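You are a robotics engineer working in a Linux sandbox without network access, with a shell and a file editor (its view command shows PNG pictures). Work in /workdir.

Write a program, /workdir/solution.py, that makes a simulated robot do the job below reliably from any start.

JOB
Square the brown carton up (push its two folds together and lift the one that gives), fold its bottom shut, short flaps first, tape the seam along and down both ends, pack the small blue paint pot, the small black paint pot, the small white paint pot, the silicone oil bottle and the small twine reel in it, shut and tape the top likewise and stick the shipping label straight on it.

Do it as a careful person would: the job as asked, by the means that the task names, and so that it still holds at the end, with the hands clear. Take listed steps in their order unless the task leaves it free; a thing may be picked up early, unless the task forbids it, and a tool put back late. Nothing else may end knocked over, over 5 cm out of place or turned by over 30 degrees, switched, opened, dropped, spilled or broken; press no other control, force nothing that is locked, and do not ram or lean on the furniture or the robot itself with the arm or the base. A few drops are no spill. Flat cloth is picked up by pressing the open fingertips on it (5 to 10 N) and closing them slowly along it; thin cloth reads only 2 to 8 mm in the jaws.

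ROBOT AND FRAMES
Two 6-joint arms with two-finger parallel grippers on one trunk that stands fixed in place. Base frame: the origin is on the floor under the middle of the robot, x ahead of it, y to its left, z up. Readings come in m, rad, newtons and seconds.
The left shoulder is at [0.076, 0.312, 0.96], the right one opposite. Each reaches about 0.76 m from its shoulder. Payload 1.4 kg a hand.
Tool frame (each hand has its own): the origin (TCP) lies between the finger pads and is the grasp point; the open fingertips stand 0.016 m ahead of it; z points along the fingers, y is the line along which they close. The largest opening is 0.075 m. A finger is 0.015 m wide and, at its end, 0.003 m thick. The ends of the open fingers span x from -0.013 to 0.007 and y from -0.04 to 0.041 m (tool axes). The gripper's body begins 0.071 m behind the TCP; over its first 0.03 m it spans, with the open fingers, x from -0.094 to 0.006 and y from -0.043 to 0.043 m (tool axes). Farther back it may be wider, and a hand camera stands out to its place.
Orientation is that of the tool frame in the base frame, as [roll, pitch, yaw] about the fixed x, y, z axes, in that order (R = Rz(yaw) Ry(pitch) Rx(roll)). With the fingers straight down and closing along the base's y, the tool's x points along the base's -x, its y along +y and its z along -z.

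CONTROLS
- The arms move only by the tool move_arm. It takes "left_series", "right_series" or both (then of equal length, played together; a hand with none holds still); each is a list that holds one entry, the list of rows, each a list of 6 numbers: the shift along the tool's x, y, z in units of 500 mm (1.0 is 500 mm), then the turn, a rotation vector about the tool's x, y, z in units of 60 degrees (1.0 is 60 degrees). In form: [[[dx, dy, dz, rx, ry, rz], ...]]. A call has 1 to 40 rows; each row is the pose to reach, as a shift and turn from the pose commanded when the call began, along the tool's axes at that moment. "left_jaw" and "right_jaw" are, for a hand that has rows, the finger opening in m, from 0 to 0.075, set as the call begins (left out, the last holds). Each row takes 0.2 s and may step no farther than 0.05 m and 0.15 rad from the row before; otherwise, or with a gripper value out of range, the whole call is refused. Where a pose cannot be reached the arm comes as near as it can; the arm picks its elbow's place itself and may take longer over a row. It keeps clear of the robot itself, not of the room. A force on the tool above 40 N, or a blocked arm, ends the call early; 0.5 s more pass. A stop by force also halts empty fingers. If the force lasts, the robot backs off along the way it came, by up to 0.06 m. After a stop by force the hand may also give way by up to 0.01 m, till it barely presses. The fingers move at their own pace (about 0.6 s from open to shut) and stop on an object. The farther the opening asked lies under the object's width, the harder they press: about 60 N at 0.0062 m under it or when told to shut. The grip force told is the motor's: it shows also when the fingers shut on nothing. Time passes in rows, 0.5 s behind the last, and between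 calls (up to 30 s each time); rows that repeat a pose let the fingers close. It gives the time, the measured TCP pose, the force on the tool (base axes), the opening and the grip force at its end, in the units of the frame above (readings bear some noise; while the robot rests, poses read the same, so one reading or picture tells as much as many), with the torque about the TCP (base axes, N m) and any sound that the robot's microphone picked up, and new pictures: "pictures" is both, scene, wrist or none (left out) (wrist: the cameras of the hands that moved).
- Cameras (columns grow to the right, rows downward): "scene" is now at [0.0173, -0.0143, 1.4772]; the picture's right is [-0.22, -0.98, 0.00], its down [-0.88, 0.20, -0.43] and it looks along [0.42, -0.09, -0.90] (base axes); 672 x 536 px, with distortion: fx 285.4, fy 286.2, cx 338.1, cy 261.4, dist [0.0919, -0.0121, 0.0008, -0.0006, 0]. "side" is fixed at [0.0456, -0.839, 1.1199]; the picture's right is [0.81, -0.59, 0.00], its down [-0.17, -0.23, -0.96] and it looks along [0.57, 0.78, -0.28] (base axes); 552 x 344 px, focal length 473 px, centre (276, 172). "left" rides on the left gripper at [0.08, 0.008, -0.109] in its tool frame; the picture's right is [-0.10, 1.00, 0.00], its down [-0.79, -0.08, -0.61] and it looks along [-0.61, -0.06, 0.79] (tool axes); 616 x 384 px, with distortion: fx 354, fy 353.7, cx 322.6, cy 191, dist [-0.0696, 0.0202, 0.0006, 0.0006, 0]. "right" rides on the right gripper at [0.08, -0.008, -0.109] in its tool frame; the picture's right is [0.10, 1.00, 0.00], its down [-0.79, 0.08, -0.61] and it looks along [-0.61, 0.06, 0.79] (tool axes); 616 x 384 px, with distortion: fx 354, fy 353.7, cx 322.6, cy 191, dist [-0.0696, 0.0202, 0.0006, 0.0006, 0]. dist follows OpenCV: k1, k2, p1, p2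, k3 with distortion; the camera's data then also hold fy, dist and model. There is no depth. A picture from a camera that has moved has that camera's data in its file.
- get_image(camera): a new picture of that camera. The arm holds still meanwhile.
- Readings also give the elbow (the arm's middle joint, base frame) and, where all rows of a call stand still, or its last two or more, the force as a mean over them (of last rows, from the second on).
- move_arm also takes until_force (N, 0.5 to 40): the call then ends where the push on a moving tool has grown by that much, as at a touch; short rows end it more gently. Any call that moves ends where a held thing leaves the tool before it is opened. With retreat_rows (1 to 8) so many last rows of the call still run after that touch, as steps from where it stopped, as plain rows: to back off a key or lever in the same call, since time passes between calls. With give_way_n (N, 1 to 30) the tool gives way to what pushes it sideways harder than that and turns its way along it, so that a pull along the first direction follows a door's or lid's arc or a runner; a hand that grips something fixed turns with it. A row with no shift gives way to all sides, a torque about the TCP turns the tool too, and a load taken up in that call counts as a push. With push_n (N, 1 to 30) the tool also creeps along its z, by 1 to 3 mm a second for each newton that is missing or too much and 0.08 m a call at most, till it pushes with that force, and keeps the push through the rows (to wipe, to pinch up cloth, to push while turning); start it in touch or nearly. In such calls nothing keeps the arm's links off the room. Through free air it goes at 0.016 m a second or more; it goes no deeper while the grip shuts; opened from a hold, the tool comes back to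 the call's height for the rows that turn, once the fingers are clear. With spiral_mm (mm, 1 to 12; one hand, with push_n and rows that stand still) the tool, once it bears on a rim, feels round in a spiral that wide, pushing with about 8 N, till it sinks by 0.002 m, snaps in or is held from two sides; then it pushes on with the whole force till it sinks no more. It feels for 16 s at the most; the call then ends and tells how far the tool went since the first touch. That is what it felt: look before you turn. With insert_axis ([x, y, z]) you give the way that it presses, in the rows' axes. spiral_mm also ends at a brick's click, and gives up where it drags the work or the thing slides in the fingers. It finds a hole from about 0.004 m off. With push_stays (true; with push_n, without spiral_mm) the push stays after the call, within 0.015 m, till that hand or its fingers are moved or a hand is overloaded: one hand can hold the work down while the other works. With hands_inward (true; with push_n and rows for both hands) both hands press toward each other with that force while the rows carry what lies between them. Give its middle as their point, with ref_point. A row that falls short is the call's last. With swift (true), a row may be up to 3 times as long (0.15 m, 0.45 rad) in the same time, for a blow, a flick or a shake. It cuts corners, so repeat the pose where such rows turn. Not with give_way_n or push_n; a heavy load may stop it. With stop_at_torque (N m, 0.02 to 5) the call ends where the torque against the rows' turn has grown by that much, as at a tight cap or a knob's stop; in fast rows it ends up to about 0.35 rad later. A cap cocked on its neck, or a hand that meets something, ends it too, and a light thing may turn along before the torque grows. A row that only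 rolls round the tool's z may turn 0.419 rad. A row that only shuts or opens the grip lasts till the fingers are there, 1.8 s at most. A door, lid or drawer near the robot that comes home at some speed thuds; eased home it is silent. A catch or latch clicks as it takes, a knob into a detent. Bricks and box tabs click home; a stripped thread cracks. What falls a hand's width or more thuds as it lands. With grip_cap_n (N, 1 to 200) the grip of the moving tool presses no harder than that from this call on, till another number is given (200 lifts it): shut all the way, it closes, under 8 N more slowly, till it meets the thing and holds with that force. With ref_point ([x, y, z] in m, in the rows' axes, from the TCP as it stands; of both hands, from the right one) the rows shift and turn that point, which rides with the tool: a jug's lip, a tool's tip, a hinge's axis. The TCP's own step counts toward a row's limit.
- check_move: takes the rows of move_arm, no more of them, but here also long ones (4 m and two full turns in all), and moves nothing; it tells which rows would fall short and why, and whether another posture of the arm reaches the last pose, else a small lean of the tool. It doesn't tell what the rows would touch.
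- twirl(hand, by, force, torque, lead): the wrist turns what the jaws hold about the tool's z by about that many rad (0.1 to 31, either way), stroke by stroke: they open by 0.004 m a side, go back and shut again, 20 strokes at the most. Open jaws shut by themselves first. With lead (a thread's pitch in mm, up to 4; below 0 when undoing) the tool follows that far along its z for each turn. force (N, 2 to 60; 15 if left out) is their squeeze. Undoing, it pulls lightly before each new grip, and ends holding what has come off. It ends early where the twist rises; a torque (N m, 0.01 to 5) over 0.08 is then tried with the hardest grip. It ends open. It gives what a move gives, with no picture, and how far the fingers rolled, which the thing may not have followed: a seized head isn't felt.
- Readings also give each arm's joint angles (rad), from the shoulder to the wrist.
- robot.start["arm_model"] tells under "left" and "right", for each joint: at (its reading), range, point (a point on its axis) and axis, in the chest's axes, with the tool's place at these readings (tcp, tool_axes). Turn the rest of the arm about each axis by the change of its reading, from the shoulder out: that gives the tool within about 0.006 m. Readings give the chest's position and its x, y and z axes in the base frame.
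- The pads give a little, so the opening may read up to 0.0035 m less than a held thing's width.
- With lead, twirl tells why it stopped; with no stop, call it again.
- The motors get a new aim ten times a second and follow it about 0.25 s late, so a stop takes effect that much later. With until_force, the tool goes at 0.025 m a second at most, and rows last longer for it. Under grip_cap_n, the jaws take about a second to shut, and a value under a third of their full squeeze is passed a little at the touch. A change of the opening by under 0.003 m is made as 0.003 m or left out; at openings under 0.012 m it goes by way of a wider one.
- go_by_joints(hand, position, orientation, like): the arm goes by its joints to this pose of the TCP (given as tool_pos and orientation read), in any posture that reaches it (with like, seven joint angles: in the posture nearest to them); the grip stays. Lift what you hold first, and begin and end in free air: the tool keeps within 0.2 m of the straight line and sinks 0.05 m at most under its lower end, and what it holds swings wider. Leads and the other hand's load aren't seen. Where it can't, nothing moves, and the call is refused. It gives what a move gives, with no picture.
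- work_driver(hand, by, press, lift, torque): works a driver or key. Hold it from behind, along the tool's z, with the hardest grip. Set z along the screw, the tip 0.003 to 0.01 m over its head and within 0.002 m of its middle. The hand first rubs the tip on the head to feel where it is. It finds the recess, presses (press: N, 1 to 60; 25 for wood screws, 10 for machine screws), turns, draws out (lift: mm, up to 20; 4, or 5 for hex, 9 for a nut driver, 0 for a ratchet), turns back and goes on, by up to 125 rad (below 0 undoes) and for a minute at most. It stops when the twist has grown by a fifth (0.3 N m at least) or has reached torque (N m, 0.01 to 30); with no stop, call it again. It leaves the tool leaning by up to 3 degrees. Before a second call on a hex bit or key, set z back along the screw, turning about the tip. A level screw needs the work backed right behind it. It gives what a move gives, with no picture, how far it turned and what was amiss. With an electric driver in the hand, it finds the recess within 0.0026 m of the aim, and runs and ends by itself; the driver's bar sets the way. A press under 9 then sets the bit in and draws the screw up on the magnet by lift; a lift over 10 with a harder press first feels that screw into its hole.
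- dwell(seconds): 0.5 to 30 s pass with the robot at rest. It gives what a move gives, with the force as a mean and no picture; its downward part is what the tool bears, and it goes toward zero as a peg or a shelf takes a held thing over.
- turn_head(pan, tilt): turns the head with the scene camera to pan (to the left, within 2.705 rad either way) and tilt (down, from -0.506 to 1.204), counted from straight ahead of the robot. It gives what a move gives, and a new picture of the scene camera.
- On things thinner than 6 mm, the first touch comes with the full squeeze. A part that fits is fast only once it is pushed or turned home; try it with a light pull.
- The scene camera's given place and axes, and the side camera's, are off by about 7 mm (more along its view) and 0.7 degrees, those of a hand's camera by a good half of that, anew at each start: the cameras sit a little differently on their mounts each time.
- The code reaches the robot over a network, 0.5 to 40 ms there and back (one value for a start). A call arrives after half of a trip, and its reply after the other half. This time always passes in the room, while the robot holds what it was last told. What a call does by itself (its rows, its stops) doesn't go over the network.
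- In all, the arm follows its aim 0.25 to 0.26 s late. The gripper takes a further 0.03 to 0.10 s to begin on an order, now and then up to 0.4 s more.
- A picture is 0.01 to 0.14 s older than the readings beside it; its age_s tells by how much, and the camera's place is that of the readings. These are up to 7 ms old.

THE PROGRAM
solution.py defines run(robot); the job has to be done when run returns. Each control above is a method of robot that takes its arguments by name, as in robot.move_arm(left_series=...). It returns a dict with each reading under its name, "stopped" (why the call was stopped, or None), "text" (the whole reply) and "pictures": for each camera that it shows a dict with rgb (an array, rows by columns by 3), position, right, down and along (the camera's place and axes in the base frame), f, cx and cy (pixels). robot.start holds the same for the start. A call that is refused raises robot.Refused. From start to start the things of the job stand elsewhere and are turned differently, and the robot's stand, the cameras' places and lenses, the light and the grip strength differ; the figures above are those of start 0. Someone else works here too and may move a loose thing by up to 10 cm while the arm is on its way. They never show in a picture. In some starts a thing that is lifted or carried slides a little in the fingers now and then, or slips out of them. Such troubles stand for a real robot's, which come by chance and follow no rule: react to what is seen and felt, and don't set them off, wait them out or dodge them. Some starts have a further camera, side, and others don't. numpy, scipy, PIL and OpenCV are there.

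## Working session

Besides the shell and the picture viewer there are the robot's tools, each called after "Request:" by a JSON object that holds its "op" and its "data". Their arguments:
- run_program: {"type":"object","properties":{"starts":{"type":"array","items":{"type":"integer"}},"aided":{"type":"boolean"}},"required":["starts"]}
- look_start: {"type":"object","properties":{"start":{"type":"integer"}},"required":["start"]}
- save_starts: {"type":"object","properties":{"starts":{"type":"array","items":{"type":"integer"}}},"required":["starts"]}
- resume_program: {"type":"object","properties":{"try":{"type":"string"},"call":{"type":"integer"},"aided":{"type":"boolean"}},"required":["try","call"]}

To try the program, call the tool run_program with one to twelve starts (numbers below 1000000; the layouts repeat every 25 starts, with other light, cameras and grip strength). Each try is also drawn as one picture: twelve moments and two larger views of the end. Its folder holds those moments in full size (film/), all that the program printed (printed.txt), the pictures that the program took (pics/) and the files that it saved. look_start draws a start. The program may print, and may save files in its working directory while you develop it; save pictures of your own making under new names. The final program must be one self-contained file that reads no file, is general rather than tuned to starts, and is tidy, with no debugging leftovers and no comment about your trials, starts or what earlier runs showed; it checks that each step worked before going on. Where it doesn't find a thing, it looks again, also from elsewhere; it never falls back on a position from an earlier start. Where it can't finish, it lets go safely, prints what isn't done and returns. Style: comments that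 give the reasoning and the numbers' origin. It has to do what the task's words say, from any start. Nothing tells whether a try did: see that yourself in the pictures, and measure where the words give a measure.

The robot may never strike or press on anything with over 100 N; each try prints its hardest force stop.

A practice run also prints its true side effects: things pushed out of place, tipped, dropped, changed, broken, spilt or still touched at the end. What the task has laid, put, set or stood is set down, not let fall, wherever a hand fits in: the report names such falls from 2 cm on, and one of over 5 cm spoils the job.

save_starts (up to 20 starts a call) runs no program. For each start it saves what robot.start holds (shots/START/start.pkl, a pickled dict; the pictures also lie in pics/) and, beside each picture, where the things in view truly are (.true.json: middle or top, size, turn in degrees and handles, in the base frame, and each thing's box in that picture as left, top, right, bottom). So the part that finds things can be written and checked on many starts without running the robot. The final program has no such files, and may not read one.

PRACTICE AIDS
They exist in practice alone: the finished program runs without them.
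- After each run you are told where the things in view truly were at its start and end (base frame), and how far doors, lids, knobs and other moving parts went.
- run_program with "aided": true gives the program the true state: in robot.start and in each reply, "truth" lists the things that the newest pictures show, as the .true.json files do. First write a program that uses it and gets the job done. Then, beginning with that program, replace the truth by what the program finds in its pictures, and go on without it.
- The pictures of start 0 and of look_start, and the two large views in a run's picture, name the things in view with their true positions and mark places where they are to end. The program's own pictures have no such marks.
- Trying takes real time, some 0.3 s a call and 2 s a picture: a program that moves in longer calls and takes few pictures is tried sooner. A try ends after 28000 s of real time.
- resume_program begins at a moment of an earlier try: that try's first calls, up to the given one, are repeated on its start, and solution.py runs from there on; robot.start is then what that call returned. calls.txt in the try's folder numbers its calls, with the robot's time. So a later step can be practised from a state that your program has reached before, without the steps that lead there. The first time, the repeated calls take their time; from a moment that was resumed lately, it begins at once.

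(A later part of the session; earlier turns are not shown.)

View /workdir/v/m.png

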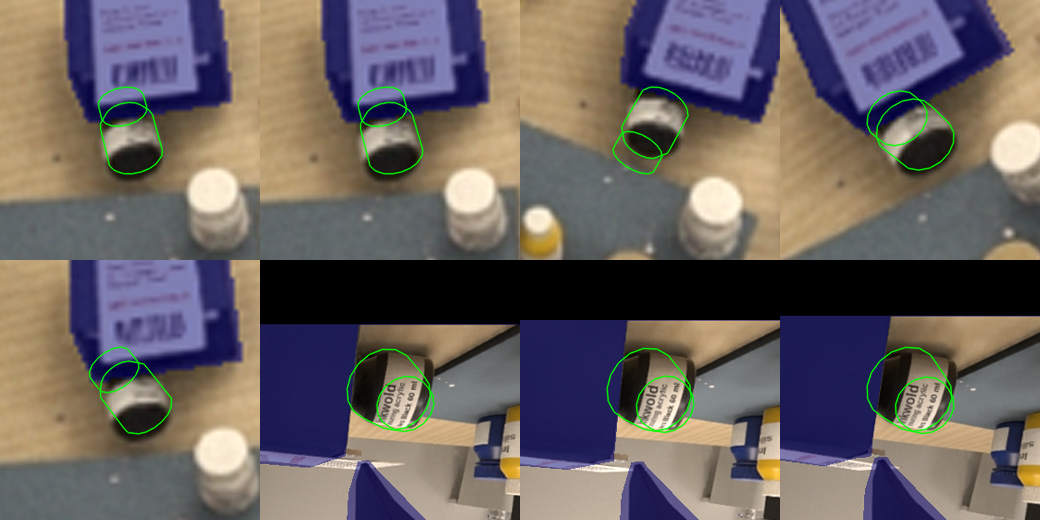

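Request:
{"op": "run_program", "data": {"starts": [171,172,173,174,175,176,177,178,179,180,181,182], "aided": true}}

```text
start 171: the program ran to its end; ended at 1846 s after 1109 calls; force stops 1, the hardest at 40 N; side effects: none; picture: runs/143_start171/film.png
truly, at the start (base frame, m): brown carton middle [0.48, -0.1, 0.742], turned -93.0 degrees; small blue paint pot middle [0.421, 0.317, 0.776], turned -82.0 degrees; brown carton inside top [0.436, -0.098, 0.821], turned -93.0 degrees; small black paint pot middle [0.442, 0.242, 0.776], turned -74.0 degrees; small white paint pot middle [0.464, 0.167, 0.776], turned -66.0 degrees; silicone oil bottle middle [0.353, 0.263, 0.783], turned -74.0 degrees; small twine reel middle [0.378, 0.176, 0.772], turned 106.0 degrees; shipping label middle [0.609, 0.17, 0.815], turned -64.0 degrees; brown carton left bottom flap middle [0.396, -0.068, 0.748], turned to 0.0 degrees (shut 90.0, open 0.0); brown carton front bottom flap middle [0.39, -0.096, 0.742], turned to 0.0 degrees (shut 90.0, open 0.0); brown carton back bottom flap middle [0.383, -0.25, 0.751], turned to 0.0 degrees (shut 90.0, open 0.0); brown carton left wall middle [0.482, -0.072, 0.748], turned to 2.0 degrees (shut 90.0, open 0.0); brown carton right bottom flap middle [0.386, -0.278, 0.744], turned to -0.0 degrees (shut 90.0, open 0.0); brown carton back wall middle [0.473, -0.254, 0.751], turned to 178.0 degrees (shut 90.0, open 0.0); brown carton right wall middle [0.472, -0.282, 0.744], turned to 2.0 degrees (shut 90.0, open 0.0); brown carton left top flap middle [0.568, -0.076, 0.748], turned to 0.0 degrees (shut 90.0, open 0.0)
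truly, at the end (base frame, m): small blue paint pot middle [0.398, -0.136, 0.777], turned -50.0 degrees; brown carton inside top [0.455, -0.211, 0.748], turned -89.0 degrees; small black paint pot middle [0.49, -0.129, 0.777], turned 64.0 degrees; small white paint pot middle [0.401, -0.212, 0.773], turned 106.0 degrees; silicone oil bottle middle [0.462, -0.166, 0.784], turned -1.0 degrees; small twine reel middle [0.474, -0.207, 0.769], turned -161.0 degrees; shipping label middle [0.422, -0.218, 0.845], turned -178.0 degrees
truly, parts that move: brown carton left bottom flap turns from 90 (shut) to 0 (open) degrees: 0 at the start, 0 to 172 on the way, 89.7 at the end; brown carton front bottom flap turns from 90 (shut) to 0 (open) degrees: 0 at the start, -6.9 to 90.4 on the way, 90 at the end; brown carton back bottom flap turns from 90 (shut) to 0 (open) degrees: 0 at the start, -17 to 90.3 on the way, 90 at the end; brown carton left wall turns from 90 (shut) to 0 (open) degrees: 2 at the start, 2 to 135 on the way, 87.5 at the end; brown carton right bottom flap turns from 90 (shut) to 0 (open) degrees: -0 at the start, -0.1 to 168.4 on the way, 89.7 at the end; brown carton back wall turns from 90 (shut) to 0 (open) degrees: 178 at the start, 45 to 178 on the way, 92.5 at the end; brown carton right wall turns from 90 (shut) to 0 (open) degrees: 2 at the start, 2 to 135 on the way, 87.5 at the end; brown carton left top flap turns from 90 (shut) to 0 (open) degrees: 0 at the start, -0.4 to 101.7 on the way, 90 at the end

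start 172: the program ran to its end; ended at 1207 s after 666 calls; force stops 0; side effects: none; picture: runs/143_start172/film.png
truly, at the start (base frame, m): brown carton middle [0.506, -0.07, 0.742], turned -85.0 degrees; small blue paint pot middle [0.428, 0.089, 0.776], turned 81.0 degrees; brown carton inside top [0.462, -0.074, 0.821], turned -85.0 degrees; small black paint pot middle [0.429, 0.167, 0.776], turned 89.0 degrees; small white paint pot middle [0.43, 0.245, 0.776], turned 97.0 degrees; silicone oil bottle middle [0.508, 0.121, 0.783], turned 89.0 degrees; small twine reel middle [0.51, 0.211, 0.772], turned -91.0 degrees; shipping label middle [0.636, 0.149, 0.815], turned -94.0 degrees; order board middle [0.471, 0.167, 0.743], turned 89.0 degrees; brown carton left bottom flap middle [0.418, -0.05, 0.748], turned to 0.0 degrees (shut 90.0, open 0.0); brown carton front bottom flap middle [0.417, -0.078, 0.742], turned to 0.0 degrees (shut 90.0, open 0.0); brown carton left wall middle [0.504, -0.043, 0.748], turned to 2.0 degrees (shut 90.0, open 0.0); brown carton back bottom flap middle [0.43, -0.232, 0.751], turned to 0.0 degrees (shut 90.0, open 0.0); brown carton right bottom flap middle [0.436, -0.26, 0.744], turned to -0.0 degrees (shut 90.0, open 0.0); brown carton back wall middle [0.52, -0.225, 0.751], turned to 178.0 degrees (shut 90.0, open 0.0); label feeder middle [0.662, 0.148, 0.777], turned -94.0 degrees
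truly, at the end (base frame, m): brown carton middle [0.393, -0.239, 0.792], turned 93.0 degrees; small blue paint pot middle [0.51, -0.304, 0.777], turned 13.0 degrees; brown carton inside top [0.472, -0.235, 0.748], turned 93.0 degrees; small black paint pot middle [0.454, 0.025, 0.77], turned 75.0 degrees; small white paint pot middle [0.43, 0.245, 0.776], turned 97.0 degrees; silicone oil bottle middle [0.508, 0.121, 0.783], turned 89.0 degrees; small twine reel middle [0.51, 0.211, 0.772], turned -91.0 degrees; shipping label middle [0.636, 0.149, 0.815], turned -94.0 degrees
truly, parts that move: brown carton left bottom flap turns from 90 (shut) to 0 (open) degrees: 0 at the start, 0 to 169.7 on the way, 90 at the end; brown carton front bottom flap turns from 90 (shut) to 0 (open) degrees: 0 at the start, -8.5 to 90.4 on the way, 90.3 at the end; brown carton left wall turns from 90 (shut) to 0 (open) degrees: 2 at the start, 2 to 94.5 on the way, 87.8 at the end; brown carton back bottom flap turns from 90 (shut) to 0 (open) degrees: 0 at the start, -31.3 to 90.6 on the way, 90.2 at the end; brown carton right bottom flap turns from 90 (shut) to 0 (open) degrees: -0 at the start, -3.2 to 171.7 on the way, 95 at the end; brown carton back wall turns from 90 (shut) to 0 (open) degrees: 178 at the start, 45 to 178 on the way, 92.2 at the end; brown carton left top flap turns from 90 (shut) to 0 (open) degrees: 0 at the start, -2.5 to 3.5 on the way, 0.5 at the end; brown carton front top flap turns from 90 (shut) to 0 (open) degrees: 0 at the start, -1.4 to 3.6 on the way, 0.9 at the end

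start 173: the program ran to its end; ended at 1736 s after 868 calls; force stops 0; side effects: silicone oil bottle was let fall 4 cm into its place; picture: runs/143_start173/film.png
truly, at the start (base frame, m): brown carton middle [0.525, -0.172, 0.742], turned -90.0 degrees; small blue paint pot middle [0.512, 0.173, 0.776], turned -98.0 degrees; brown carton inside top [0.48, -0.172, 0.821], turned -90.0 degrees; small black paint pot middle [0.512, 0.095, 0.776], turned -90.0 degrees; small white paint pot middle [0.512, 0.017, 0.776], turned -82.0 degrees; silicone oil bottle middle [0.432, 0.14, 0.783], turned -90.0 degrees; small twine reel middle [0.432, 0.05, 0.772], turned 90.0 degrees; shipping label middle [0.639, 0.09, 0.815], turned -90.0 degrees; brown carton left bottom flap middle [0.439, -0.144, 0.748], turned to 0.0 degrees (shut 90.0, open 0.0); brown carton front bottom flap middle [0.435, -0.172, 0.742], turned to 0.0 degrees (shut 90.0, open 0.0); brown carton left wall middle [0.525, -0.144, 0.748], turned to 2.0 degrees (shut 90.0, open 0.0); brown carton back bottom flap middle [0.435, -0.327, 0.751], turned to 0.0 degrees (shut 90.0, open 0.0); brown carton right bottom flap middle [0.439, -0.354, 0.744], turned to -0.0 degrees (shut 90.0, open 0.0); brown carton back wall middle [0.525, -0.327, 0.751], turned to 178.0 degrees (shut 90.0, open 0.0); order board middle [0.47, 0.095, 0.743], turned -90.0 degrees; brown carton left top flap middle [0.611, -0.144, 0.748], turned to 0.0 degrees (shut 90.0, open 0.0)
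truly, at the end (base frame, m): brown carton middle [0.393, -0.234, 0.792], turned 94.0 degrees; small blue paint pot middle [0.521, -0.298, 0.777], turned 139.0 degrees; brown carton inside top [0.472, -0.228, 0.748], turned 94.0 degrees; small black paint pot middle [0.447, -0.308, 0.777], turned 154.0 degrees; small white paint pot middle [0.22, -0.013, 0.076], turned -74.0 degrees; silicone oil bottle middle [0.482, -0.196, 0.764], turned -147.0 degrees; small twine reel middle [0.44, 0.05, 0.772], turned 92.0 degrees; shipping label middle [0.639, 0.09, 0.815], turned -90.0 degrees
truly, parts that move: brown carton left bottom flap turns from 90 (shut) to 0 (open) degrees: 0 at the start, 0 to 170.7 on the way, 90.1 at the end; brown carton front bottom flap turns from 90 (shut) to 0 (open) degrees: 0 at the start, -6 to 90.6 on the way, 90.4 at the end; brown carton left wall turns from 90 (shut) to 0 (open) degrees: 2 at the start, 2 to 94.5 on the way, 88.1 at the end; brown carton back bottom flap turns from 90 (shut) to 0 (open) degrees: 0 at the start, -31 to 90.6 on the way, 90.2 at the end; brown carton right bottom flap turns from 90 (shut) to 0 (open) degrees: -0 at the start, -1 to 170.3 on the way, 90.7 at the end; brown carton back wall turns from 90 (shut) to 0 (open) degrees: 178 at the start, 45 to 178 on the way, 91.9 at the end; brown carton left top flap turns from 90 (shut) to 0 (open) degrees: 0 at the start, -0.1 to 0 on the way, -0.1 at the end; brown carton front top flap turns from 90 (shut) to 0 (open) degrees: 0 at the start, -0.6 to 1.5 on the way, 0.8 at the end

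start 174: the program ran to its end; ended at 1774 s after 1042 calls; force stops 0; side effects: none; picture: runs/143_start174/film.png
truly, at the start (base frame, m): brown carton middle [0.525, -0.172, 0.742], turned -90.0 degrees; small blue paint pot middle [0.512, 0.173, 0.776], turned -98.0 degrees; brown carton inside top [0.48, -0.172, 0.821], turned -90.0 degrees; small black paint pot middle [0.512, 0.095, 0.776], turned -90.0 degrees; small white paint pot middle [0.512, 0.017, 0.776], turned -82.0 degrees; silicone oil bottle middle [0.432, 0.14, 0.783], turned -90.0 degrees; small twine reel middle [0.432, 0.05, 0.772], turned 90.0 degrees; shipping label middle [0.639, 0.09, 0.815], turned -90.0 degrees; brown carton left bottom flap middle [0.439, -0.144, 0.748], turned to 0.0 degrees (shut 90.0, open 0.0); brown carton front bottom flap middle [0.435, -0.172, 0.742], turned to 0.0 degrees (shut 90.0, open 0.0); brown carton back bottom flap middle [0.435, -0.327, 0.751], turned to 0.0 degrees (shut 90.0, open 0.0); brown carton left wall middle [0.525, -0.144, 0.748], turned to 2.0 degrees (shut 90.0, open 0.0); brown carton right bottom flap middle [0.439, -0.354, 0.744], turned to -0.0 degrees (shut 90.0, open 0.0); brown carton back wall middle [0.525, -0.327, 0.751], turned to 178.0 degrees (shut 90.0, open 0.0); brown carton right wall middle [0.525, -0.355, 0.744], turned to 2.0 degrees (shut 90.0, open 0.0); order board middle [0.47, 0.095, 0.743], turned -90.0 degrees
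truly, at the end (base frame, m): small blue paint pot middle [0.424, -0.149, 0.777], turned -46.0 degrees; brown carton inside top [0.468, -0.22, 0.748], turned -90.0 degrees; small black paint pot middle [0.5, -0.141, 0.777], turned 29.0 degrees; small white paint pot middle [0.423, -0.22, 0.773], turned 53.0 degrees; silicone oil bottle middle [0.478, -0.173, 0.784], turned 13.0 degrees; small twine reel middle [0.509, -0.216, 0.769], turned -135.0 degrees; shipping label middle [0.446, -0.234, 0.845], turned 180.0 degrees
truly, parts that move: brown carton left bottom flap turns from 90 (shut) to 0 (open) degrees: 0 at the start, 0 to 170.6 on the way, 89.7 at the end; brown carton front bottom flap turns from 90 (shut) to 0 (open) degrees: 0 at the start, -7.3 to 90.5 on the way, 90 at the end; brown carton back bottom flap turns from 90 (shut) to 0 (open) degrees: 0 at the start, -26.8 to 90.5 on the way, 90 at the end; brown carton left wall turns from 90 (shut) to 0 (open) degrees: 2 at the start, 2 to 95 on the way, 87.5 at the end; brown carton right bottom flap turns from 90 (shut) to 0 (open) degrees: -0 at the start, -0.6 to 172 on the way, 94.5 at the end; brown carton back wall turns from 90 (shut) to 0 (open) degrees: 178 at the start, 45 to 178 on the way, 92.5 at the end; brown carton right wall turns from 90 (shut) to 0 (open) degrees: 2 at the start, 2 to 135 on the way, 87.5 at the end; brown carton left top flap turns from 90 (shut) to 0 (open) degrees: 0 at the start, -0.6 to 103.7 on the way, 90 at the end

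start 175: the program ran to its end; ended at 1962 s after 1153 calls; force stops 0; side effects: none; picture: runs/143_start175/film.png
truly, at the start (base frame, m): brown carton middle [0.503, -0.131, 0.742], turned -96.0 degrees; small blue paint pot middle [0.487, 0.254, 0.776], turned -89.0 degrees; brown carton inside top [0.459, -0.126, 0.821], turned -96.0 degrees; small black paint pot middle [0.499, 0.177, 0.776], turned -81.0 degrees; small white paint pot middle [0.512, 0.1, 0.776], turned -73.0 degrees; silicone oil bottle middle [0.413, 0.209, 0.783], turned -81.0 degrees; small twine reel middle [0.428, 0.12, 0.772], turned 99.0 degrees; shipping label middle [0.621, 0.033, 0.815], turned -87.0 degrees; brown carton left bottom flap middle [0.42, -0.095, 0.748], turned to 0.0 degrees (shut 90.0, open 0.0); brown carton front bottom flap middle [0.414, -0.122, 0.742], turned to 0.0 degrees (shut 90.0, open 0.0); brown carton back bottom flap middle [0.397, -0.276, 0.751], turned to 0.0 degrees (shut 90.0, open 0.0); brown carton left wall middle [0.506, -0.104, 0.748], turned to 2.0 degrees (shut 90.0, open 0.0); brown carton right bottom flap middle [0.398, -0.303, 0.744], turned to -0.0 degrees (shut 90.0, open 0.0); brown carton back wall middle [0.487, -0.285, 0.751], turned to 178.0 degrees (shut 90.0, open 0.0); order board middle [0.458, 0.17, 0.743], turned -81.0 degrees; brown carton right wall middle [0.484, -0.313, 0.744], turned to 2.0 degrees (shut 90.0, open 0.0)
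truly, at the end (base frame, m): small blue paint pot middle [0.425, -0.145, 0.777], turned -6.0 degrees; brown carton inside top [0.455, -0.225, 0.748], turned -94.0 degrees; small black paint pot middle [0.494, -0.147, 0.777], turned 1.0 degrees; small white paint pot middle [0.42, -0.221, 0.773], turned 48.0 degrees; silicone oil bottle middle [0.469, -0.18, 0.784], turned 20.0 degrees; small twine reel middle [0.486, -0.225, 0.769], turned -156.0 degrees; shipping label middle [0.44, -0.224, 0.845], turned 177.0 degrees
truly, parts that move: brown carton left bottom flap turns from 90 (shut) to 0 (open) degrees: 0 at the start, 0 to 170.2 on the way, 89.7 at the end; brown carton front bottom flap turns from 90 (shut) to 0 (open) degrees: 0 at the start, -6 to 90.5 on the way, 90 at the end; brown carton back bottom flap turns from 90 (shut) to 0 (open) degrees: 0 at the start, -31 to 90.5 on the way, 90 at the end; brown carton left wall turns from 90 (shut) to 0 (open) degrees: 2 at the start, 2 to 95.9 on the way, 87.6 at the end; brown carton right bottom flap turns from 90 (shut) to 0 (open) degrees: -0 at the start, -1.3 to 170.2 on the way, 93.1 at the end; brown carton back wall turns from 90 (shut) to 0 (open) degrees: 178 at the start, 45 to 178 on the way, 92.4 at the end; brown carton right wall turns from 90 (shut) to 0 (open) degrees: 2 at the start, 2 to 135 on the way, 87.6 at the end; brown carton left top flap turns from 90 (shut) to 0 (open) degrees: 0 at the start, -0.2 to 103.5 on the way, 90 at the end

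start 176: the program ran to its end; ended at 1834 s after 1086 calls; force stops 0; side effects: none; picture: runs/143_start176/film.png
truly, at the start (base frame, m): brown carton middle [0.472, -0.127, 0.742], turned -75.0 degrees; small blue paint pot middle [0.417, 0.078, 0.776], turned 94.0 degrees; brown carton inside top [0.429, -0.139, 0.821], turned -75.0 degrees; small black paint pot middle [0.401, 0.154, 0.776], turned 102.0 degrees; small white paint pot middle [0.385, 0.231, 0.776], turned 110.0 degrees; silicone oil bottle middle [0.488, 0.127, 0.783], turned 102.0 degrees; small twine reel middle [0.47, 0.215, 0.772], turned -78.0 degrees; shipping label middle [0.646, 0.106, 0.815], turned -100.0 degrees; brown carton left bottom flap middle [0.382, -0.123, 0.748], turned to 0.0 degrees (shut 90.0, open 0.0); brown carton front bottom flap middle [0.385, -0.151, 0.742], turned to 0.0 degrees (shut 90.0, open 0.0); brown carton left wall middle [0.465, -0.101, 0.748], turned to 2.0 degrees (shut 90.0, open 0.0); brown carton back bottom flap middle [0.425, -0.3, 0.751], turned to 0.0 degrees (shut 90.0, open 0.0); brown carton right bottom flap middle [0.436, -0.326, 0.744], turned to -0.0 degrees (shut 90.0, open 0.0); brown carton back wall middle [0.512, -0.277, 0.751], turned to 178.0 degrees (shut 90.0, open 0.0); brown carton left top flap middle [0.549, -0.078, 0.748], turned to 0.0 degrees (shut 90.0, open 0.0); brown carton front top flap middle [0.559, -0.104, 0.742], turned to 0.0 degrees (shut 90.0, open 0.0)
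truly, at the end (base frame, m): small blue paint pot middle [0.428, -0.143, 0.777], turned -109.0 degrees; brown carton inside top [0.467, -0.216, 0.748], turned -85.0 degrees; small black paint pot middle [0.496, -0.138, 0.777], turned -130.0 degrees; small white paint pot middle [0.425, -0.218, 0.773], turned -111.0 degrees; silicone oil bottle middle [0.475, -0.171, 0.784], turned -146.0 degrees; small twine reel middle [0.502, -0.218, 0.769], turned 16.0 degrees; shipping label middle [0.452, -0.226, 0.845], turned -175.0 degrees
truly, parts that move: brown carton left bottom flap turns from 90 (shut) to 0 (open) degrees: 0 at the start, 0 to 171.9 on the way, 89.7 at the end; brown carton front bottom flap turns from 90 (shut) to 0 (open) degrees: 0 at the start, -4.6 to 90.5 on the way, 90 at the end; brown carton left wall turns from 90 (shut) to 0 (open) degrees: 2 at the start, 2 to 95.9 on the way, 87.5 at the end; brown carton back bottom flap turns from 90 (shut) to 0 (open) degrees: 0 at the start, -26.6 to 90.6 on the way, 90 at the end; brown carton right bottom flap turns from 90 (shut) to 0 (open) degrees: -0 at the start, -0.9 to 172 on the way, 94.6 at the end; brown carton back wall turns from 90 (shut) to 0 (open) degrees: 178 at the start, 45 to 178 on the way, 92.5 at the end; brown carton left top flap turns from 90 (shut) to 0 (open) degrees: 0 at the start, -0.2 to 103.2 on the way, 89.9 at the end; brown carton front top flap turns from 90 (shut) to 0 (open) degrees: 0 at the start, -3.7 to 90.5 on the way, 90.2 at the end

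start 177: the program ran to its end; ended at 2214 s after 1267 calls; force stops 0; side effects: none; picture: runs/143_start177/film.png
truly, at the start (base frame, m): brown carton middle [0.496, -0.286, 0.742], turned -90.0 degrees; small blue paint pot middle [0.5, 0.083, 0.776], turned -101.0 degrees; brown carton inside top [0.452, -0.286, 0.821], turned -90.0 degrees; small black paint pot middle [0.496, 0.005, 0.776], turned -93.0 degrees; small white paint pot middle [0.492, -0.073, 0.776], turned -85.0 degrees; silicone oil bottle middle [0.418, 0.054, 0.783], turned -93.0 degrees; small twine reel middle [0.414, -0.036, 0.772], turned 87.0 degrees; shipping label middle [0.636, -0.068, 0.815], turned -88.0 degrees; brown carton left bottom flap middle [0.41, -0.258, 0.748], turned to 0.0 degrees (shut 90.0, open 0.0); brown carton front bottom flap middle [0.406, -0.286, 0.742], turned to 0.0 degrees (shut 90.0, open 0.0); brown carton back bottom flap middle [0.405, -0.441, 0.751], turned to 0.0 degrees (shut 90.0, open 0.0); brown carton left wall middle [0.496, -0.259, 0.748], turned to 2.0 degrees (shut 90.0, open 0.0); brown carton right bottom flap middle [0.409, -0.468, 0.744], turned to -0.0 degrees (shut 90.0, open 0.0); brown carton back wall middle [0.495, -0.441, 0.751], turned to 178.0 degrees (shut 90.0, open 0.0); brown carton right wall middle [0.495, -0.469, 0.744], turned to 2.0 degrees (shut 90.0, open 0.0); brown carton left top flap middle [0.582, -0.259, 0.748], turned to 0.0 degrees (shut 90.0, open 0.0)
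truly, at the end (base frame, m): brown carton middle [0.509, -0.275, 0.792], turned -89.0 degrees; small blue paint pot middle [0.397, -0.202, 0.777], turned 21.0 degrees; brown carton inside top [0.43, -0.276, 0.748], turned -89.0 degrees; small black paint pot middle [0.465, -0.201, 0.777], turned 28.0 degrees; small white paint pot middle [0.394, -0.275, 0.773], turned 47.0 degrees; silicone oil bottle middle [0.441, -0.235, 0.784], turned 48.0 degrees; small twine reel middle [0.472, -0.271, 0.769], turned -62.0 degrees; shipping label middle [0.405, -0.282, 0.845], turned -178.0 degrees
truly, parts that move: brown carton left bottom flap turns from 90 (shut) to 0 (open) degrees: 0 at the start, 0 to 171.1 on the way, 89.7 at the end; brown carton front bottom flap turns from 90 (shut) to 0 (open) degrees: 0 at the start, -5.6 to 90.5 on the way, 90 at the end; brown carton back bottom flap turns from 90 (shut) to 0 (open) degrees: 0 at the start, -31 to 90.5 on the way, 90 at the end; brown carton left wall turns from 90 (shut) to 0 (open) degrees: 2 at the start, 2 to 92.9 on the way, 87.7 at the end; brown carton right bottom flap turns from 90 (shut) to 0 (open) degrees: -0 at the start, -0.8 to 171.8 on the way, 94.6 at the end; brown carton back wall turns from 90 (shut) to 0 (open) degrees: 178 at the start, 45 to 178 on the way, 92.3 at the end; brown carton right wall turns from 90 (shut) to 0 (open) degrees: 2 at the start, 2 to 135 on the way, 87.7 at the end; brown carton left top flap turns from 90 (shut) to 0 (open) degrees: 0 at the start, 0 to 102.5 on the way, 89.9 at the end

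start 178: the program ran to its end; ended at 1735 s after 1026 calls; force stops 0; side effects: none; picture: runs/143_start178/film.png
truly, at the start (base frame, m): brown carton middle [0.37, -0.211, 0.742], turned -87.0 degrees; small blue paint pot middle [0.431, 0.11, 0.776], turned -114.0 degrees; brown carton inside top [0.326, -0.213, 0.821], turned -87.0 degrees; small black paint pot middle [0.41, 0.035, 0.776], turned -106.0 degrees; small white paint pot middle [0.389, -0.04, 0.776], turned -98.0 degrees; silicone oil bottle middle [0.345, 0.1, 0.783], turned -106.0 degrees; small twine reel middle [0.321, 0.013, 0.772], turned 74.0 degrees; shipping label middle [0.535, -0.023, 0.815], turned -99.0 degrees; brown carton left bottom flap middle [0.283, -0.188, 0.748], turned to 0.0 degrees (shut 90.0, open 0.0); brown carton front bottom flap middle [0.28, -0.215, 0.742], turned to 0.0 degrees (shut 90.0, open 0.0); brown carton left wall middle [0.369, -0.183, 0.748], turned to 2.0 degrees (shut 90.0, open 0.0); brown carton back bottom flap middle [0.289, -0.37, 0.751], turned to 0.0 degrees (shut 90.0, open 0.0); brown carton back wall middle [0.379, -0.365, 0.751], turned to 178.0 degrees (shut 90.0, open 0.0); brown carton right bottom flap middle [0.294, -0.398, 0.744], turned to -0.0 degrees (shut 90.0, open 0.0); brown carton left top flap middle [0.455, -0.178, 0.748], turned to 0.0 degrees (shut 90.0, open 0.0); brown carton right wall middle [0.38, -0.393, 0.744], turned to 2.0 degrees (shut 90.0, open 0.0)
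truly, at the end (base frame, m): small blue paint pot middle [0.421, -0.156, 0.777], turned -12.0 degrees; brown carton inside top [0.45, -0.23, 0.748], turned -93.0 degrees; small black paint pot middle [0.491, -0.158, 0.777], turned 26.0 degrees; small white paint pot middle [0.407, -0.227, 0.773], turned 19.0 degrees; silicone oil bottle middle [0.466, -0.19, 0.784], turned 28.0 degrees; small twine reel middle [0.493, -0.229, 0.769], turned -135.0 degrees; shipping label middle [0.427, -0.239, 0.845], turned 177.0 degrees
truly, parts that move: brown carton left bottom flap turns from 90 (shut) to 0 (open) degrees: 0 at the start, 0 to 169.5 on the way, 89.7 at the end; brown carton front bottom flap turns from 90 (shut) to 0 (open) degrees: 0 at the start, -4.5 to 90.5 on the way, 90 at the end; brown carton left wall turns from 90 (shut) to 0 (open) degrees: 2 at the start, 2 to 135 on the way, 87.6 at the end; brown carton back bottom flap turns from 90 (shut) to 0 (open) degrees: 0 at the start, -12.7 to 90.5 on the way, 90 at the end; brown carton back wall turns from 90 (shut) to 0 (open) degrees: 178 at the start, 45 to 178 on the way, 92.4 at the end; brown carton right bottom flap turns from 90 (shut) to 0 (open) degrees: -0 at the start, -0.1 to 168.4 on the way, 92.1 at the end; brown carton left top flap turns from 90 (shut) to 0 (open) degrees: 0 at the start, 0 to 101.5 on the way, 90 at the end; brown carton right wall turns from 90 (shut) to 0 (open) degrees: 2 at the start, 2 to 135 on the way, 87.6 at the end

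start 179: the program ran to its end; ended at 2350 s after 1347 calls; force stops 0; side effects: none; picture: runs/143_start179/film.png
truly, at the start (base frame, m): brown carton middle [0.462, -0.194, 0.742], turned -63.0 degrees; small blue paint pot middle [0.445, 0.182, 0.776], turned -81.0 degrees; brown carton inside top [0.423, -0.214, 0.821], turned -63.0 degrees; small black paint pot middle [0.468, 0.108, 0.776], turned -73.0 degrees; small white paint pot middle [0.492, 0.033, 0.776], turned -65.0 degrees; silicone oil bottle middle [0.379, 0.127, 0.783], turned -73.0 degrees; small twine reel middle [0.405, 0.041, 0.772], turned 107.0 degrees; shipping label middle [0.613, 0.079, 0.815], turned -84.0 degrees; brown carton left bottom flap middle [0.373, -0.209, 0.748], turned to 0.0 degrees (shut 90.0, open 0.0); brown carton front bottom flap middle [0.382, -0.235, 0.742], turned to 0.0 degrees (shut 90.0, open 0.0); brown carton left wall middle [0.45, -0.169, 0.748], turned to 2.0 degrees (shut 90.0, open 0.0); brown carton left top flap middle [0.526, -0.129, 0.748], turned to 0.0 degrees (shut 90.0, open 0.0); brown carton front top flap middle [0.542, -0.152, 0.742], turned to 0.0 degrees (shut 90.0, open 0.0); brown carton back bottom flap middle [0.454, -0.373, 0.751], turned to 0.0 degrees (shut 90.0, open 0.0); brown carton back wall middle [0.534, -0.331, 0.751], turned to 178.0 degrees (shut 90.0, open 0.0); order board middle [0.428, 0.095, 0.743], turned -73.0 degrees
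truly, at the end (base frame, m): brown carton middle [0.557, -0.206, 0.792], turned -90.0 degrees; small blue paint pot middle [0.436, -0.131, 0.777], turned -18.0 degrees; brown carton inside top [0.478, -0.206, 0.748], turned -90.0 degrees; small black paint pot middle [0.524, -0.131, 0.777], turned 46.0 degrees; small white paint pot middle [0.437, -0.205, 0.773], turned 71.0 degrees; silicone oil bottle middle [0.491, -0.16, 0.784], turned 30.0 degrees; small twine reel middle [0.514, -0.203, 0.769], turned -104.0 degrees; shipping label middle [0.457, -0.211, 0.845], turned -179.0 degrees
truly, parts that move: brown carton left bottom flap turns from 90 (shut) to 0 (open) degrees: 0 at the start, 0 to 169.1 on the way, 89.7 at the end; brown carton front bottom flap turns from 90 (shut) to 0 (open) degrees: 0 at the start, -5 to 90.4 on the way, 90 at the end; brown carton left wall turns from 90 (shut) to 0 (open) degrees: 2 at the start, 2 to 135 on the way, 87.7 at the end; brown carton left top flap turns from 90 (shut) to 0 (open) degrees: 0 at the start, -1.2 to 102.6 on the way, 89.9 at the end; brown carton front top flap turns from 90 (shut) to 0 (open) degrees: 0 at the start, -5.2 to 90.3 on the way, 90.1 at the end; brown carton back bottom flap turns from 90 (shut) to 0 (open) degrees: 0 at the start, -27.2 to 90.5 on the way, 90 at the end; brown carton back wall turns from 90 (shut) to 0 (open) degrees: 178 at the start, 45 to 178 on the way, 92.3 at the end; brown carton back top flap turns from 90 (shut) to 0 (open) degrees: 0 at the start, -6.7 to 90.3 on the way, 90.2 at the end

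start 180: the program ran to its end; ended at 1662 s after 999 calls; force stops 0; side effects: none; picture: runs/143_start180/film.png
truly, at the start (base frame, m): brown carton middle [0.443, -0.266, 0.742], turned -87.0 degrees; small blue paint pot middle [0.355, 0.064, 0.776], turned 73.0 degrees; brown carton inside top [0.398, -0.268, 0.821], turned -87.0 degrees; small black paint pot middle [0.368, 0.141, 0.776], turned 81.0 degrees; small white paint pot middle [0.381, 0.218, 0.776], turned 89.0 degrees; silicone oil bottle middle [0.44, 0.084, 0.783], turned 81.0 degrees; small twine reel middle [0.454, 0.173, 0.772], turned -99.0 degrees; shipping label middle [0.616, 0.057, 0.815], turned -97.0 degrees; brown carton left bottom flap middle [0.355, -0.243, 0.748], turned to 0.0 degrees (shut 90.0, open 0.0); brown carton front bottom flap middle [0.353, -0.271, 0.742], turned to 0.0 degrees (shut 90.0, open 0.0); brown carton left wall middle [0.441, -0.238, 0.748], turned to 2.0 degrees (shut 90.0, open 0.0); brown carton left top flap middle [0.527, -0.233, 0.748], turned to 0.0 degrees (shut 90.0, open 0.0); brown carton front top flap middle [0.533, -0.261, 0.742], turned to 0.0 degrees (shut 90.0, open 0.0); brown carton back bottom flap middle [0.362, -0.426, 0.751], turned to 0.0 degrees (shut 90.0, open 0.0); brown carton back wall middle [0.452, -0.421, 0.751], turned to 178.0 degrees (shut 90.0, open 0.0); brown carton right bottom flap middle [0.367, -0.453, 0.744], turned to -0.0 degrees (shut 90.0, open 0.0)
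truly, at the end (base frame, m): brown carton middle [0.536, -0.223, 0.792], turned -94.0 degrees; small blue paint pot middle [0.415, -0.142, 0.777], turned -127.0 degrees; brown carton inside top [0.457, -0.218, 0.748], turned -94.0 degrees; small black paint pot middle [0.496, -0.146, 0.777], turned -172.0 degrees; small white paint pot middle [0.423, -0.216, 0.773], turned -169.0 degrees; silicone oil bottle middle [0.474, -0.181, 0.784], turned -179.0 degrees; small twine reel middle [0.487, -0.221, 0.769], turned 7.0 degrees; shipping label middle [0.435, -0.226, 0.845], turned 176.0 degrees
truly, parts that move: brown carton left bottom flap turns from 90 (shut) to 0 (open) degrees: 0 at the start, 0 to 168.4 on the way, 89.7 at the end; brown carton front bottom flap turns from 90 (shut) to 0 (open) degrees: 0 at the start, -11.1 to 90.5 on the way, 90 at the end; brown carton left wall turns from 90 (shut) to 0 (open) degrees: 2 at the start, 2 to 135 on the way, 87.5 at the end; brown carton left top flap turns from 90 (shut) to 0 (open) degrees: 0 at the start, 0 to 102 on the way, 89.9 at the end; brown carton front top flap turns from 90 (shut) to 0 (open) degrees: 0 at the start, -4.7 to 90.5 on the way, 90.2 at the end; brown carton back bottom flap turns from 90 (shut) to 0 (open) degrees: 0 at the start, -33.5 to 90.4 on the way, 90 at the end; brown carton back wall turns from 90 (shut) to 0 (open) degrees: 178 at the start, 45 to 178 on the way, 92.5 at the end; brown carton right bottom flap turns from 90 (shut) to 0 (open) degrees: -0 at the start, -0 to 163.9 on the way, 90.8 at the end

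start 181: the program ran to its end; ended at 1787 s after 1091 calls; force stops 0; side effects: none; picture: runs/143_start181/film.png
truly, at the start (base frame, m): brown carton middle [0.406, -0.089, 0.742], turned -84.0 degrees; small blue paint pot middle [0.435, 0.258, 0.776], turned -99.0 degrees; brown carton inside top [0.362, -0.094, 0.821], turned -84.0 degrees; small black paint pot middle [0.433, 0.18, 0.776], turned -91.0 degrees; small white paint pot middle [0.431, 0.102, 0.776], turned -83.0 degrees; silicone oil bottle middle [0.354, 0.226, 0.783], turned -91.0 degrees; small twine reel middle [0.352, 0.136, 0.772], turned 89.0 degrees; shipping label middle [0.549, 0.126, 0.815], turned -98.0 degrees; brown carton left bottom flap middle [0.317, -0.071, 0.748], turned to 0.0 degrees (shut 90.0, open 0.0); brown carton front bottom flap middle [0.316, -0.099, 0.742], turned to 0.0 degrees (shut 90.0, open 0.0); order board middle [0.391, 0.181, 0.743], turned -91.0 degrees; brown carton left wall middle [0.403, -0.061, 0.748], turned to 2.0 degrees (shut 90.0, open 0.0); brown carton back bottom flap middle [0.334, -0.253, 0.751], turned to 0.0 degrees (shut 90.0, open 0.0); brown carton left top flap middle [0.488, -0.052, 0.748], turned to 0.0 degrees (shut 90.0, open 0.0); brown carton right bottom flap middle [0.341, -0.28, 0.744], turned to -0.0 degrees (shut 90.0, open 0.0); brown carton back wall middle [0.423, -0.243, 0.751], turned to 178.0 degrees (shut 90.0, open 0.0)
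truly, at the end (base frame, m): small blue paint pot middle [0.416, -0.143, 0.777], turned 12.0 degrees; brown carton inside top [0.456, -0.219, 0.748], turned -93.0 degrees; small black paint pot middle [0.501, -0.142, 0.777], turned 7.0 degrees; small white paint pot middle [0.424, -0.208, 0.775], turned 29.0 degrees; silicone oil bottle middle [0.473, -0.173, 0.784], turned 41.0 degrees; small twine reel middle [0.5, -0.218, 0.769], turned -173.0 degrees; shipping label middle [0.427, -0.224, 0.845], turned 177.0 degrees
truly, parts that move: brown carton left bottom flap turns from 90 (shut) to 0 (open) degrees: 0 at the start, 0 to 168.5 on the way, 89.7 at the end; brown carton front bottom flap turns from 90 (shut) to 0 (open) degrees: 0 at the start, -10.9 to 90.5 on the way, 90 at the end; brown carton left wall turns from 90 (shut) to 0 (open) degrees: 2 at the start, 2 to 135 on the way, 88.1 at the end; brown carton back bottom flap turns from 90 (shut) to 0 (open) degrees: 0 at the start, -23.8 to 90.4 on the way, 90 at the end; brown carton left top flap turns from 90 (shut) to 0 (open) degrees: 0 at the start, -0.7 to 103.6 on the way, 90 at the end; brown carton right bottom flap turns from 90 (shut) to 0 (open) degrees: -0 at the start, -0 to 167.2 on the way, 89.7 at the end; brown carton back wall turns from 90 (shut) to 0 (open) degrees: 178 at the start, 45 to 178 on the way, 91.9 at the end; brown carton front top flap turns from 90 (shut) to 0 (open) degrees: 0 at the start, -4.3 to 90.6 on the way, 90.1 at the end

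start 182: the program ran to its end; ended at 1764 s after 1053 calls; force stops 0; side effects: none; picture: runs/143_start182/film.png
truly, at the start (base frame, m): brown carton middle [0.468, -0.215, 0.742], turned -77.0 degrees; small blue paint pot middle [0.349, 0.062, 0.776], turned 68.0 degrees; brown carton inside top [0.425, -0.225, 0.821], turned -77.0 degrees; small black paint pot middle [0.367, 0.138, 0.776], turned 76.0 degrees; small white paint pot middle [0.386, 0.214, 0.776], turned 84.0 degrees; silicone oil bottle middle [0.434, 0.075, 0.783], turned 76.0 degrees; small twine reel middle [0.456, 0.163, 0.772], turned -104.0 degrees; shipping label middle [0.608, 0.005, 0.815], turned -94.0 degrees; brown carton left bottom flap middle [0.378, -0.208, 0.748], turned to 0.0 degrees (shut 90.0, open 0.0); brown carton front bottom flap middle [0.381, -0.236, 0.742], turned to 0.0 degrees (shut 90.0, open 0.0); brown carton left wall middle [0.462, -0.188, 0.748], turned to 2.0 degrees (shut 90.0, open 0.0); brown carton left top flap middle [0.546, -0.168, 0.748], turned to 0.0 degrees (shut 90.0, open 0.0); brown carton back bottom flap middle [0.416, -0.387, 0.751], turned to 0.0 degrees (shut 90.0, open 0.0); brown carton front top flap middle [0.556, -0.194, 0.742], turned to 0.0 degrees (shut 90.0, open 0.0); brown carton right bottom flap middle [0.427, -0.413, 0.744], turned to -0.0 degrees (shut 90.0, open 0.0); brown carton back wall middle [0.504, -0.366, 0.751], turned to 178.0 degrees (shut 90.0, open 0.0)
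truly, at the end (base frame, m): small blue paint pot middle [0.41, -0.151, 0.777], turned -126.0 degrees; brown carton inside top [0.448, -0.224, 0.748], turned -93.0 degrees; small black paint pot middle [0.486, -0.148, 0.777], turned -174.0 degrees; small white paint pot middle [0.409, -0.221, 0.773], turned -137.0 degrees; silicone oil bottle middle [0.466, -0.181, 0.784], turned -180.0 degrees; small twine reel middle [0.48, -0.226, 0.769], turned -13.0 degrees; shipping label middle [0.427, -0.23, 0.845], turned 177.0 degrees
truly, parts that move: brown carton left bottom flap turns from 90 (shut) to 0 (open) degrees: 0 at the start, 0 to 165.7 on the way, 89.7 at the end; brown carton front bottom flap turns from 90 (shut) to 0 (open) degrees: 0 at the start, -5.2 to 90.4 on the way, 90 at the end; brown carton left wall turns from 90 (shut) to 0 (open) degrees: 2 at the start, 2 to 95.9 on the way, 87.7 at the end; brown carton left top flap turns from 90 (shut) to 0 (open) degrees: 0 at the start, -0.1 to 103.1 on the way, 90 at the end; brown carton back bottom flap turns from 90 (shut) to 0 (open) degrees: 0 at the start, -28.4 to 90.5 on the way, 90 at the end; brown carton front top flap turns from 90 (shut) to 0 (open) degrees: 0 at the start, -5.4 to 90.5 on the way, 90.2 at the end; brown carton right bottom flap turns from 90 (shut) to 0 (open) degrees: -0 at the start, -0 to 171.4 on the way, 93.7 at the end; brown carton back wall turns from 90 (shut) to 0 (open) degrees: 178 at the start, 45 to 178 on the way, 92.3 at the end
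```

```bash
cd /workdir; cat s.sh g.sh; ./s.sh 12
```

```text
#!/bin/bash
# summary of the last n runs
for R in $(ls -d runs/* | tail -${1:-4}); do echo "# $R $(grep '^==' $R/out.txt | tail -1 | cut -c1-70)"; grep "Could not\|FAILED\|While\|GAVE\|Error\|STOP\|heard.*\(thud\|clat\|crack\)\|^   label\|SHORT\|File" $R/out.txt | cut -c1-${W:-170} | head -${N:-14}; done
#!/bin/bash
# g.sh run from to : log between call numbers
awk -v a=$2 -v b=$3 '{n=($1=="=="||$1=="ck"||$1=="FAILED")?$2:$1; if(n~/^[0-9]+$/) c=n+0; if(c>=a&&c<=b) print}' runs/$1*/out.txt | grep -v "^ *ck \|${X:-zzzz}" | sed 's/np.float64//g; s/\([0-9]\)\.\([] ]\)/\1\2/g; s/  */ /g; s/\[ /[/g; s/ \]/]/g; s/see carton/C/' | cut -c1-${W:-200}
# runs/143_start171 == 1109 t1846 (1538s) DONE
    STOP 81 ['right'] stopped in row 5 (right hand): the force on the tool passed its limit at 40 N (the reading
Could not square the carton up: a move ended early: stopped in row 5 (right hand): the force on the tool passed its limit at 40 N (the readings are from after the stop); 
FAILED 81 ['square_up:1966', 'push_folds:1939', 'lead:452', 'play:523']
   label [-4.  9.] 0.1
# runs/143_start172 == 548 t920 (760s) pack the black paint pot
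    STOP 308 ['right'] stopped in row 1 (right hand): the arm was blocked (hand on something outside); the comman
    DEV 308 right 110mm 23deg [0.01 0.05 0.03 0.31 0.04 0.05] 1 STOP
    SHORT 385 right hand out of reach, approached as far as the arm can row 7 (row 7: joint 4 at its end (1 is at the shoulder); short by 0.01 m and 0.035 rad)
    DEV 386 right 634mm 86deg [ 1.51  0.54 -0.6  -0.1  -0.1   0.05] 31 STOP
Could not pack the black paint pot: the black paint pot lies on its side.
FAILED 569 ['<lambda>:2759', 'pack:2488', 'fetch_item:2481', 'take_item:2377', 'approach:1350', 'locate:2367']
Could not pack the black paint pot: the black paint pot stands after all.
FAILED 582 ['<lambda>:2759', 'pack:2488', 'fetch_item:2477', 'stand_item:2449', 'take_item:2377', 'approach:1354', 'locate:2367']
Could not pack the black paint pot: the black paint pot stands after all.
FAILED 603 ['<lambda>:2759', 'pack:2488', 'fetch_item:2477', 'stand_item:2449', 'take_item:2377', 'approach:1354', 'locate:2367']
Could not pack the black paint pot: the fingers missed the black paint pot.
FAILED 625 ['<lambda>:2759', 'pack:2488', 'fetch_item:2480', 'relay:2462', 'take_item:2388']
Could not pack the black paint pot: the black paint pot lies on its side.
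FAILED 648 ['<lambda>:2759', 'pack:2488', 'fetch_item:2480', 'relay:2462', 'take_item:2377', 'approach:1354', 'locate:2367']
# runs/143_start173 == 760 t1421 (1185s) pack the oil bottle
Could not pack the white paint pot: the fingers missed the white paint pot.
FAILED 616 ['<lambda>:2759', 'pack:2488', 'fetch_item:2481', 'take_item:2388']
Could not pack the white paint pot: the white paint pot stands after all.
FAILED 654 ['<lambda>:2759', 'pack:2488', 'fetch_item:2477', 'stand_item:2449', 'take_item:2377', 'approach:1354', 'locate:2367']
Could not pack the white paint pot: the fingers missed the white paint pot.
FAILED 678 ['<lambda>:2759', 'pack:2488', 'fetch_item:2481', 'take_item:2388']
Could not pack the white paint pot: the fingers missed the white paint pot.
FAILED 700 ['<lambda>:2759', 'pack:2488', 'fetch_item:2481', 'take_item:2388']
    heard 703 thud
    SHORT 715 right hand out of reach, approached as far as the arm can row 9 (row 9: the arm can't take that pose from this posture; short by 0.012 m and 0.017 rad)
Could not pack the white paint pot: the white paint pot lies on its side.
FAILED 717 ['<lambda>:2759', 'pack:2488', 'fetch_item:2481', 'take_item:2377', 'approach:1354', 'locate:2367']
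Could not pack the oil bottle: the oil bottle lies another way round.
FAILED 771 ['<lambda>:2759', 'pack:2488', 'fetch_item:2477', 'stand_item:2449', 'take_item:2377', 'approach:1354', 'locate:2369']
# runs/143_start174 == 1042 t1774 (1490s) DONE
   label [-10.  -2.] 0.7
# runs/143_start175 == 1153 t1962 (1631s) DONE
Could not tape the first half of the top seam: the gun is not as expected in the hand.
FAILED 878 ['tape_half:2303', 'see_gun_in_hand:1568']
   label [ 3. -8.] 1.8
# runs/143_start176 == 1086 t1834 (1504s) DONE
Could not find the things: the carton was moved during the calibration.
FAILED 36 ['survey:1489']
    SHORT 721 right hand out of reach, approached as far as the arm can row 1 (row 1: the arm can't take that pose from this posture; short by 0.0 m and 0.07 rad)
   label [-6. -6.] -0.1
# runs/143_start177 == 1267 t2214 (1917s) DONE
    heard 354 thud
    DEV 354 right 183mm 46deg [-0.34  0.23 -0.12  0.17 -0.22  0.38] 34 STOP
Could not tape the first half of the bottom seam: a move ended early: stopped in row 28 (right hand): the held thing left the tool; the commanded pose is now the measured
FAILED 354 ['tape_half:2320', 'put_gun:1574', 'travel:469', 'play:523']
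Could not tape the first half of the bottom seam: the fingers missed the gun's handle.
FAILED 415 ['tape_half:2292', 'move_gun:1860', 'carry_gun:1774', 'take_gun:1522']
Could not tape the first half of the bottom seam: the fingers missed the gun's handle.
FAILED 435 ['tape_half:2292', 'move_gun:1860', 'carry_gun:1774', 'take_gun:1522']
Could not pack the oil bottle: a move ended early: stopped in row 5 (right hand): the held thing left the tool; the commanded pose is now the measured one.
FAILED 826 ['<lambda>:2759', 'pack:2488', 'fetch_item:2481', 'take_item:2393', 'go:447', 'play:523']
   label [-4.  2.] 1.4
# runs/143_start178 == 1026 t1735 (1461s) DONE
   label [-7. -0.] 0.5
# runs/143_start179 == 1347 t2350 (1910s) DONE
Could not tape the first half of the bottom seam: a move ended early: stopped in row 30 (right hand): the held thing left the tool; the commanded pose is now the measured
FAILED 316 ['tape_half:2300', 'travel:469', 'play:523']
Could not tape the second half of the bottom seam: a move ended early: stopped in row 1 (right hand): the held thing left the tool; the commanded pose is now the measured
FAILED 525 ['tape_half:2306', 'lead:452', 'play:523']
    heard 624 thud
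Could not tape the second half of the bottom seam: a move ended early: stopped in row 3 (right hand): the held thing left the tool; the commanded pose is now the measured
FAILED 624 ['tape_half:2306', 'lead:452', 'play:523']
Could not tape the second half of the top seam: the gun is not as expected in the hand.
FAILED 1199 ['tape_half:2303', 'see_gun_in_hand:1568']
   label [-3. -3.] 1.5
# runs/143_start180 == 999 t1662 (1399s) DONE
    DEV 231 left 187mm 22deg [-0.36 -0.08  0.16  0.2   0.18 -0.28] 26 STOP
   label [-6. -2.] 0.7
# runs/143_start181 == 1091 t1787 (1560s) DONE
(1 -7 -130 -59) (1 -7 -133 -59) (1 -4 -133 -57r) (1 13 -134 -33) (1 9 -133 -27) (1 4 -133 -23r) (1 -1 -133 -19) (1 -3 -132 -14) (1 2 -69 12r) Could not tape the second ha
FAILED 394 ['tape_half:2308', 'climb:1666', 'move:1653']
    SHORT 580 right hand out of reach, approached as far as the arm can row 3 (row 3: the arm can't take that pose from this posture; short by 0.02 m and 0.087 rad)
    SHORT 713 right hand out of reach, approached as far as the arm can row 1 (row 1: the arm can't take that pose from this posture; short by 0.0 m and 0.07 rad)
   label [-4.  6.] 0.4
# runs/143_start182 == 1053 t1764 (1444s) DONE
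    DEV 570 right 296mm 63deg [-0.55 -0.26  0.01  0.24  0.12  0.55] 19 STOP
Could not pack the white paint pot: a move ended early: stopped in row 7 (right hand): the held thing left the tool; the commanded pose is now the measured one.
FAILED 570 ['<lambda>:2759', 'pack:2503', 'approach:1352', '<lambda>:2504', 'travel:469', 'play:523']
   label [-4. -2.] 0.2
```

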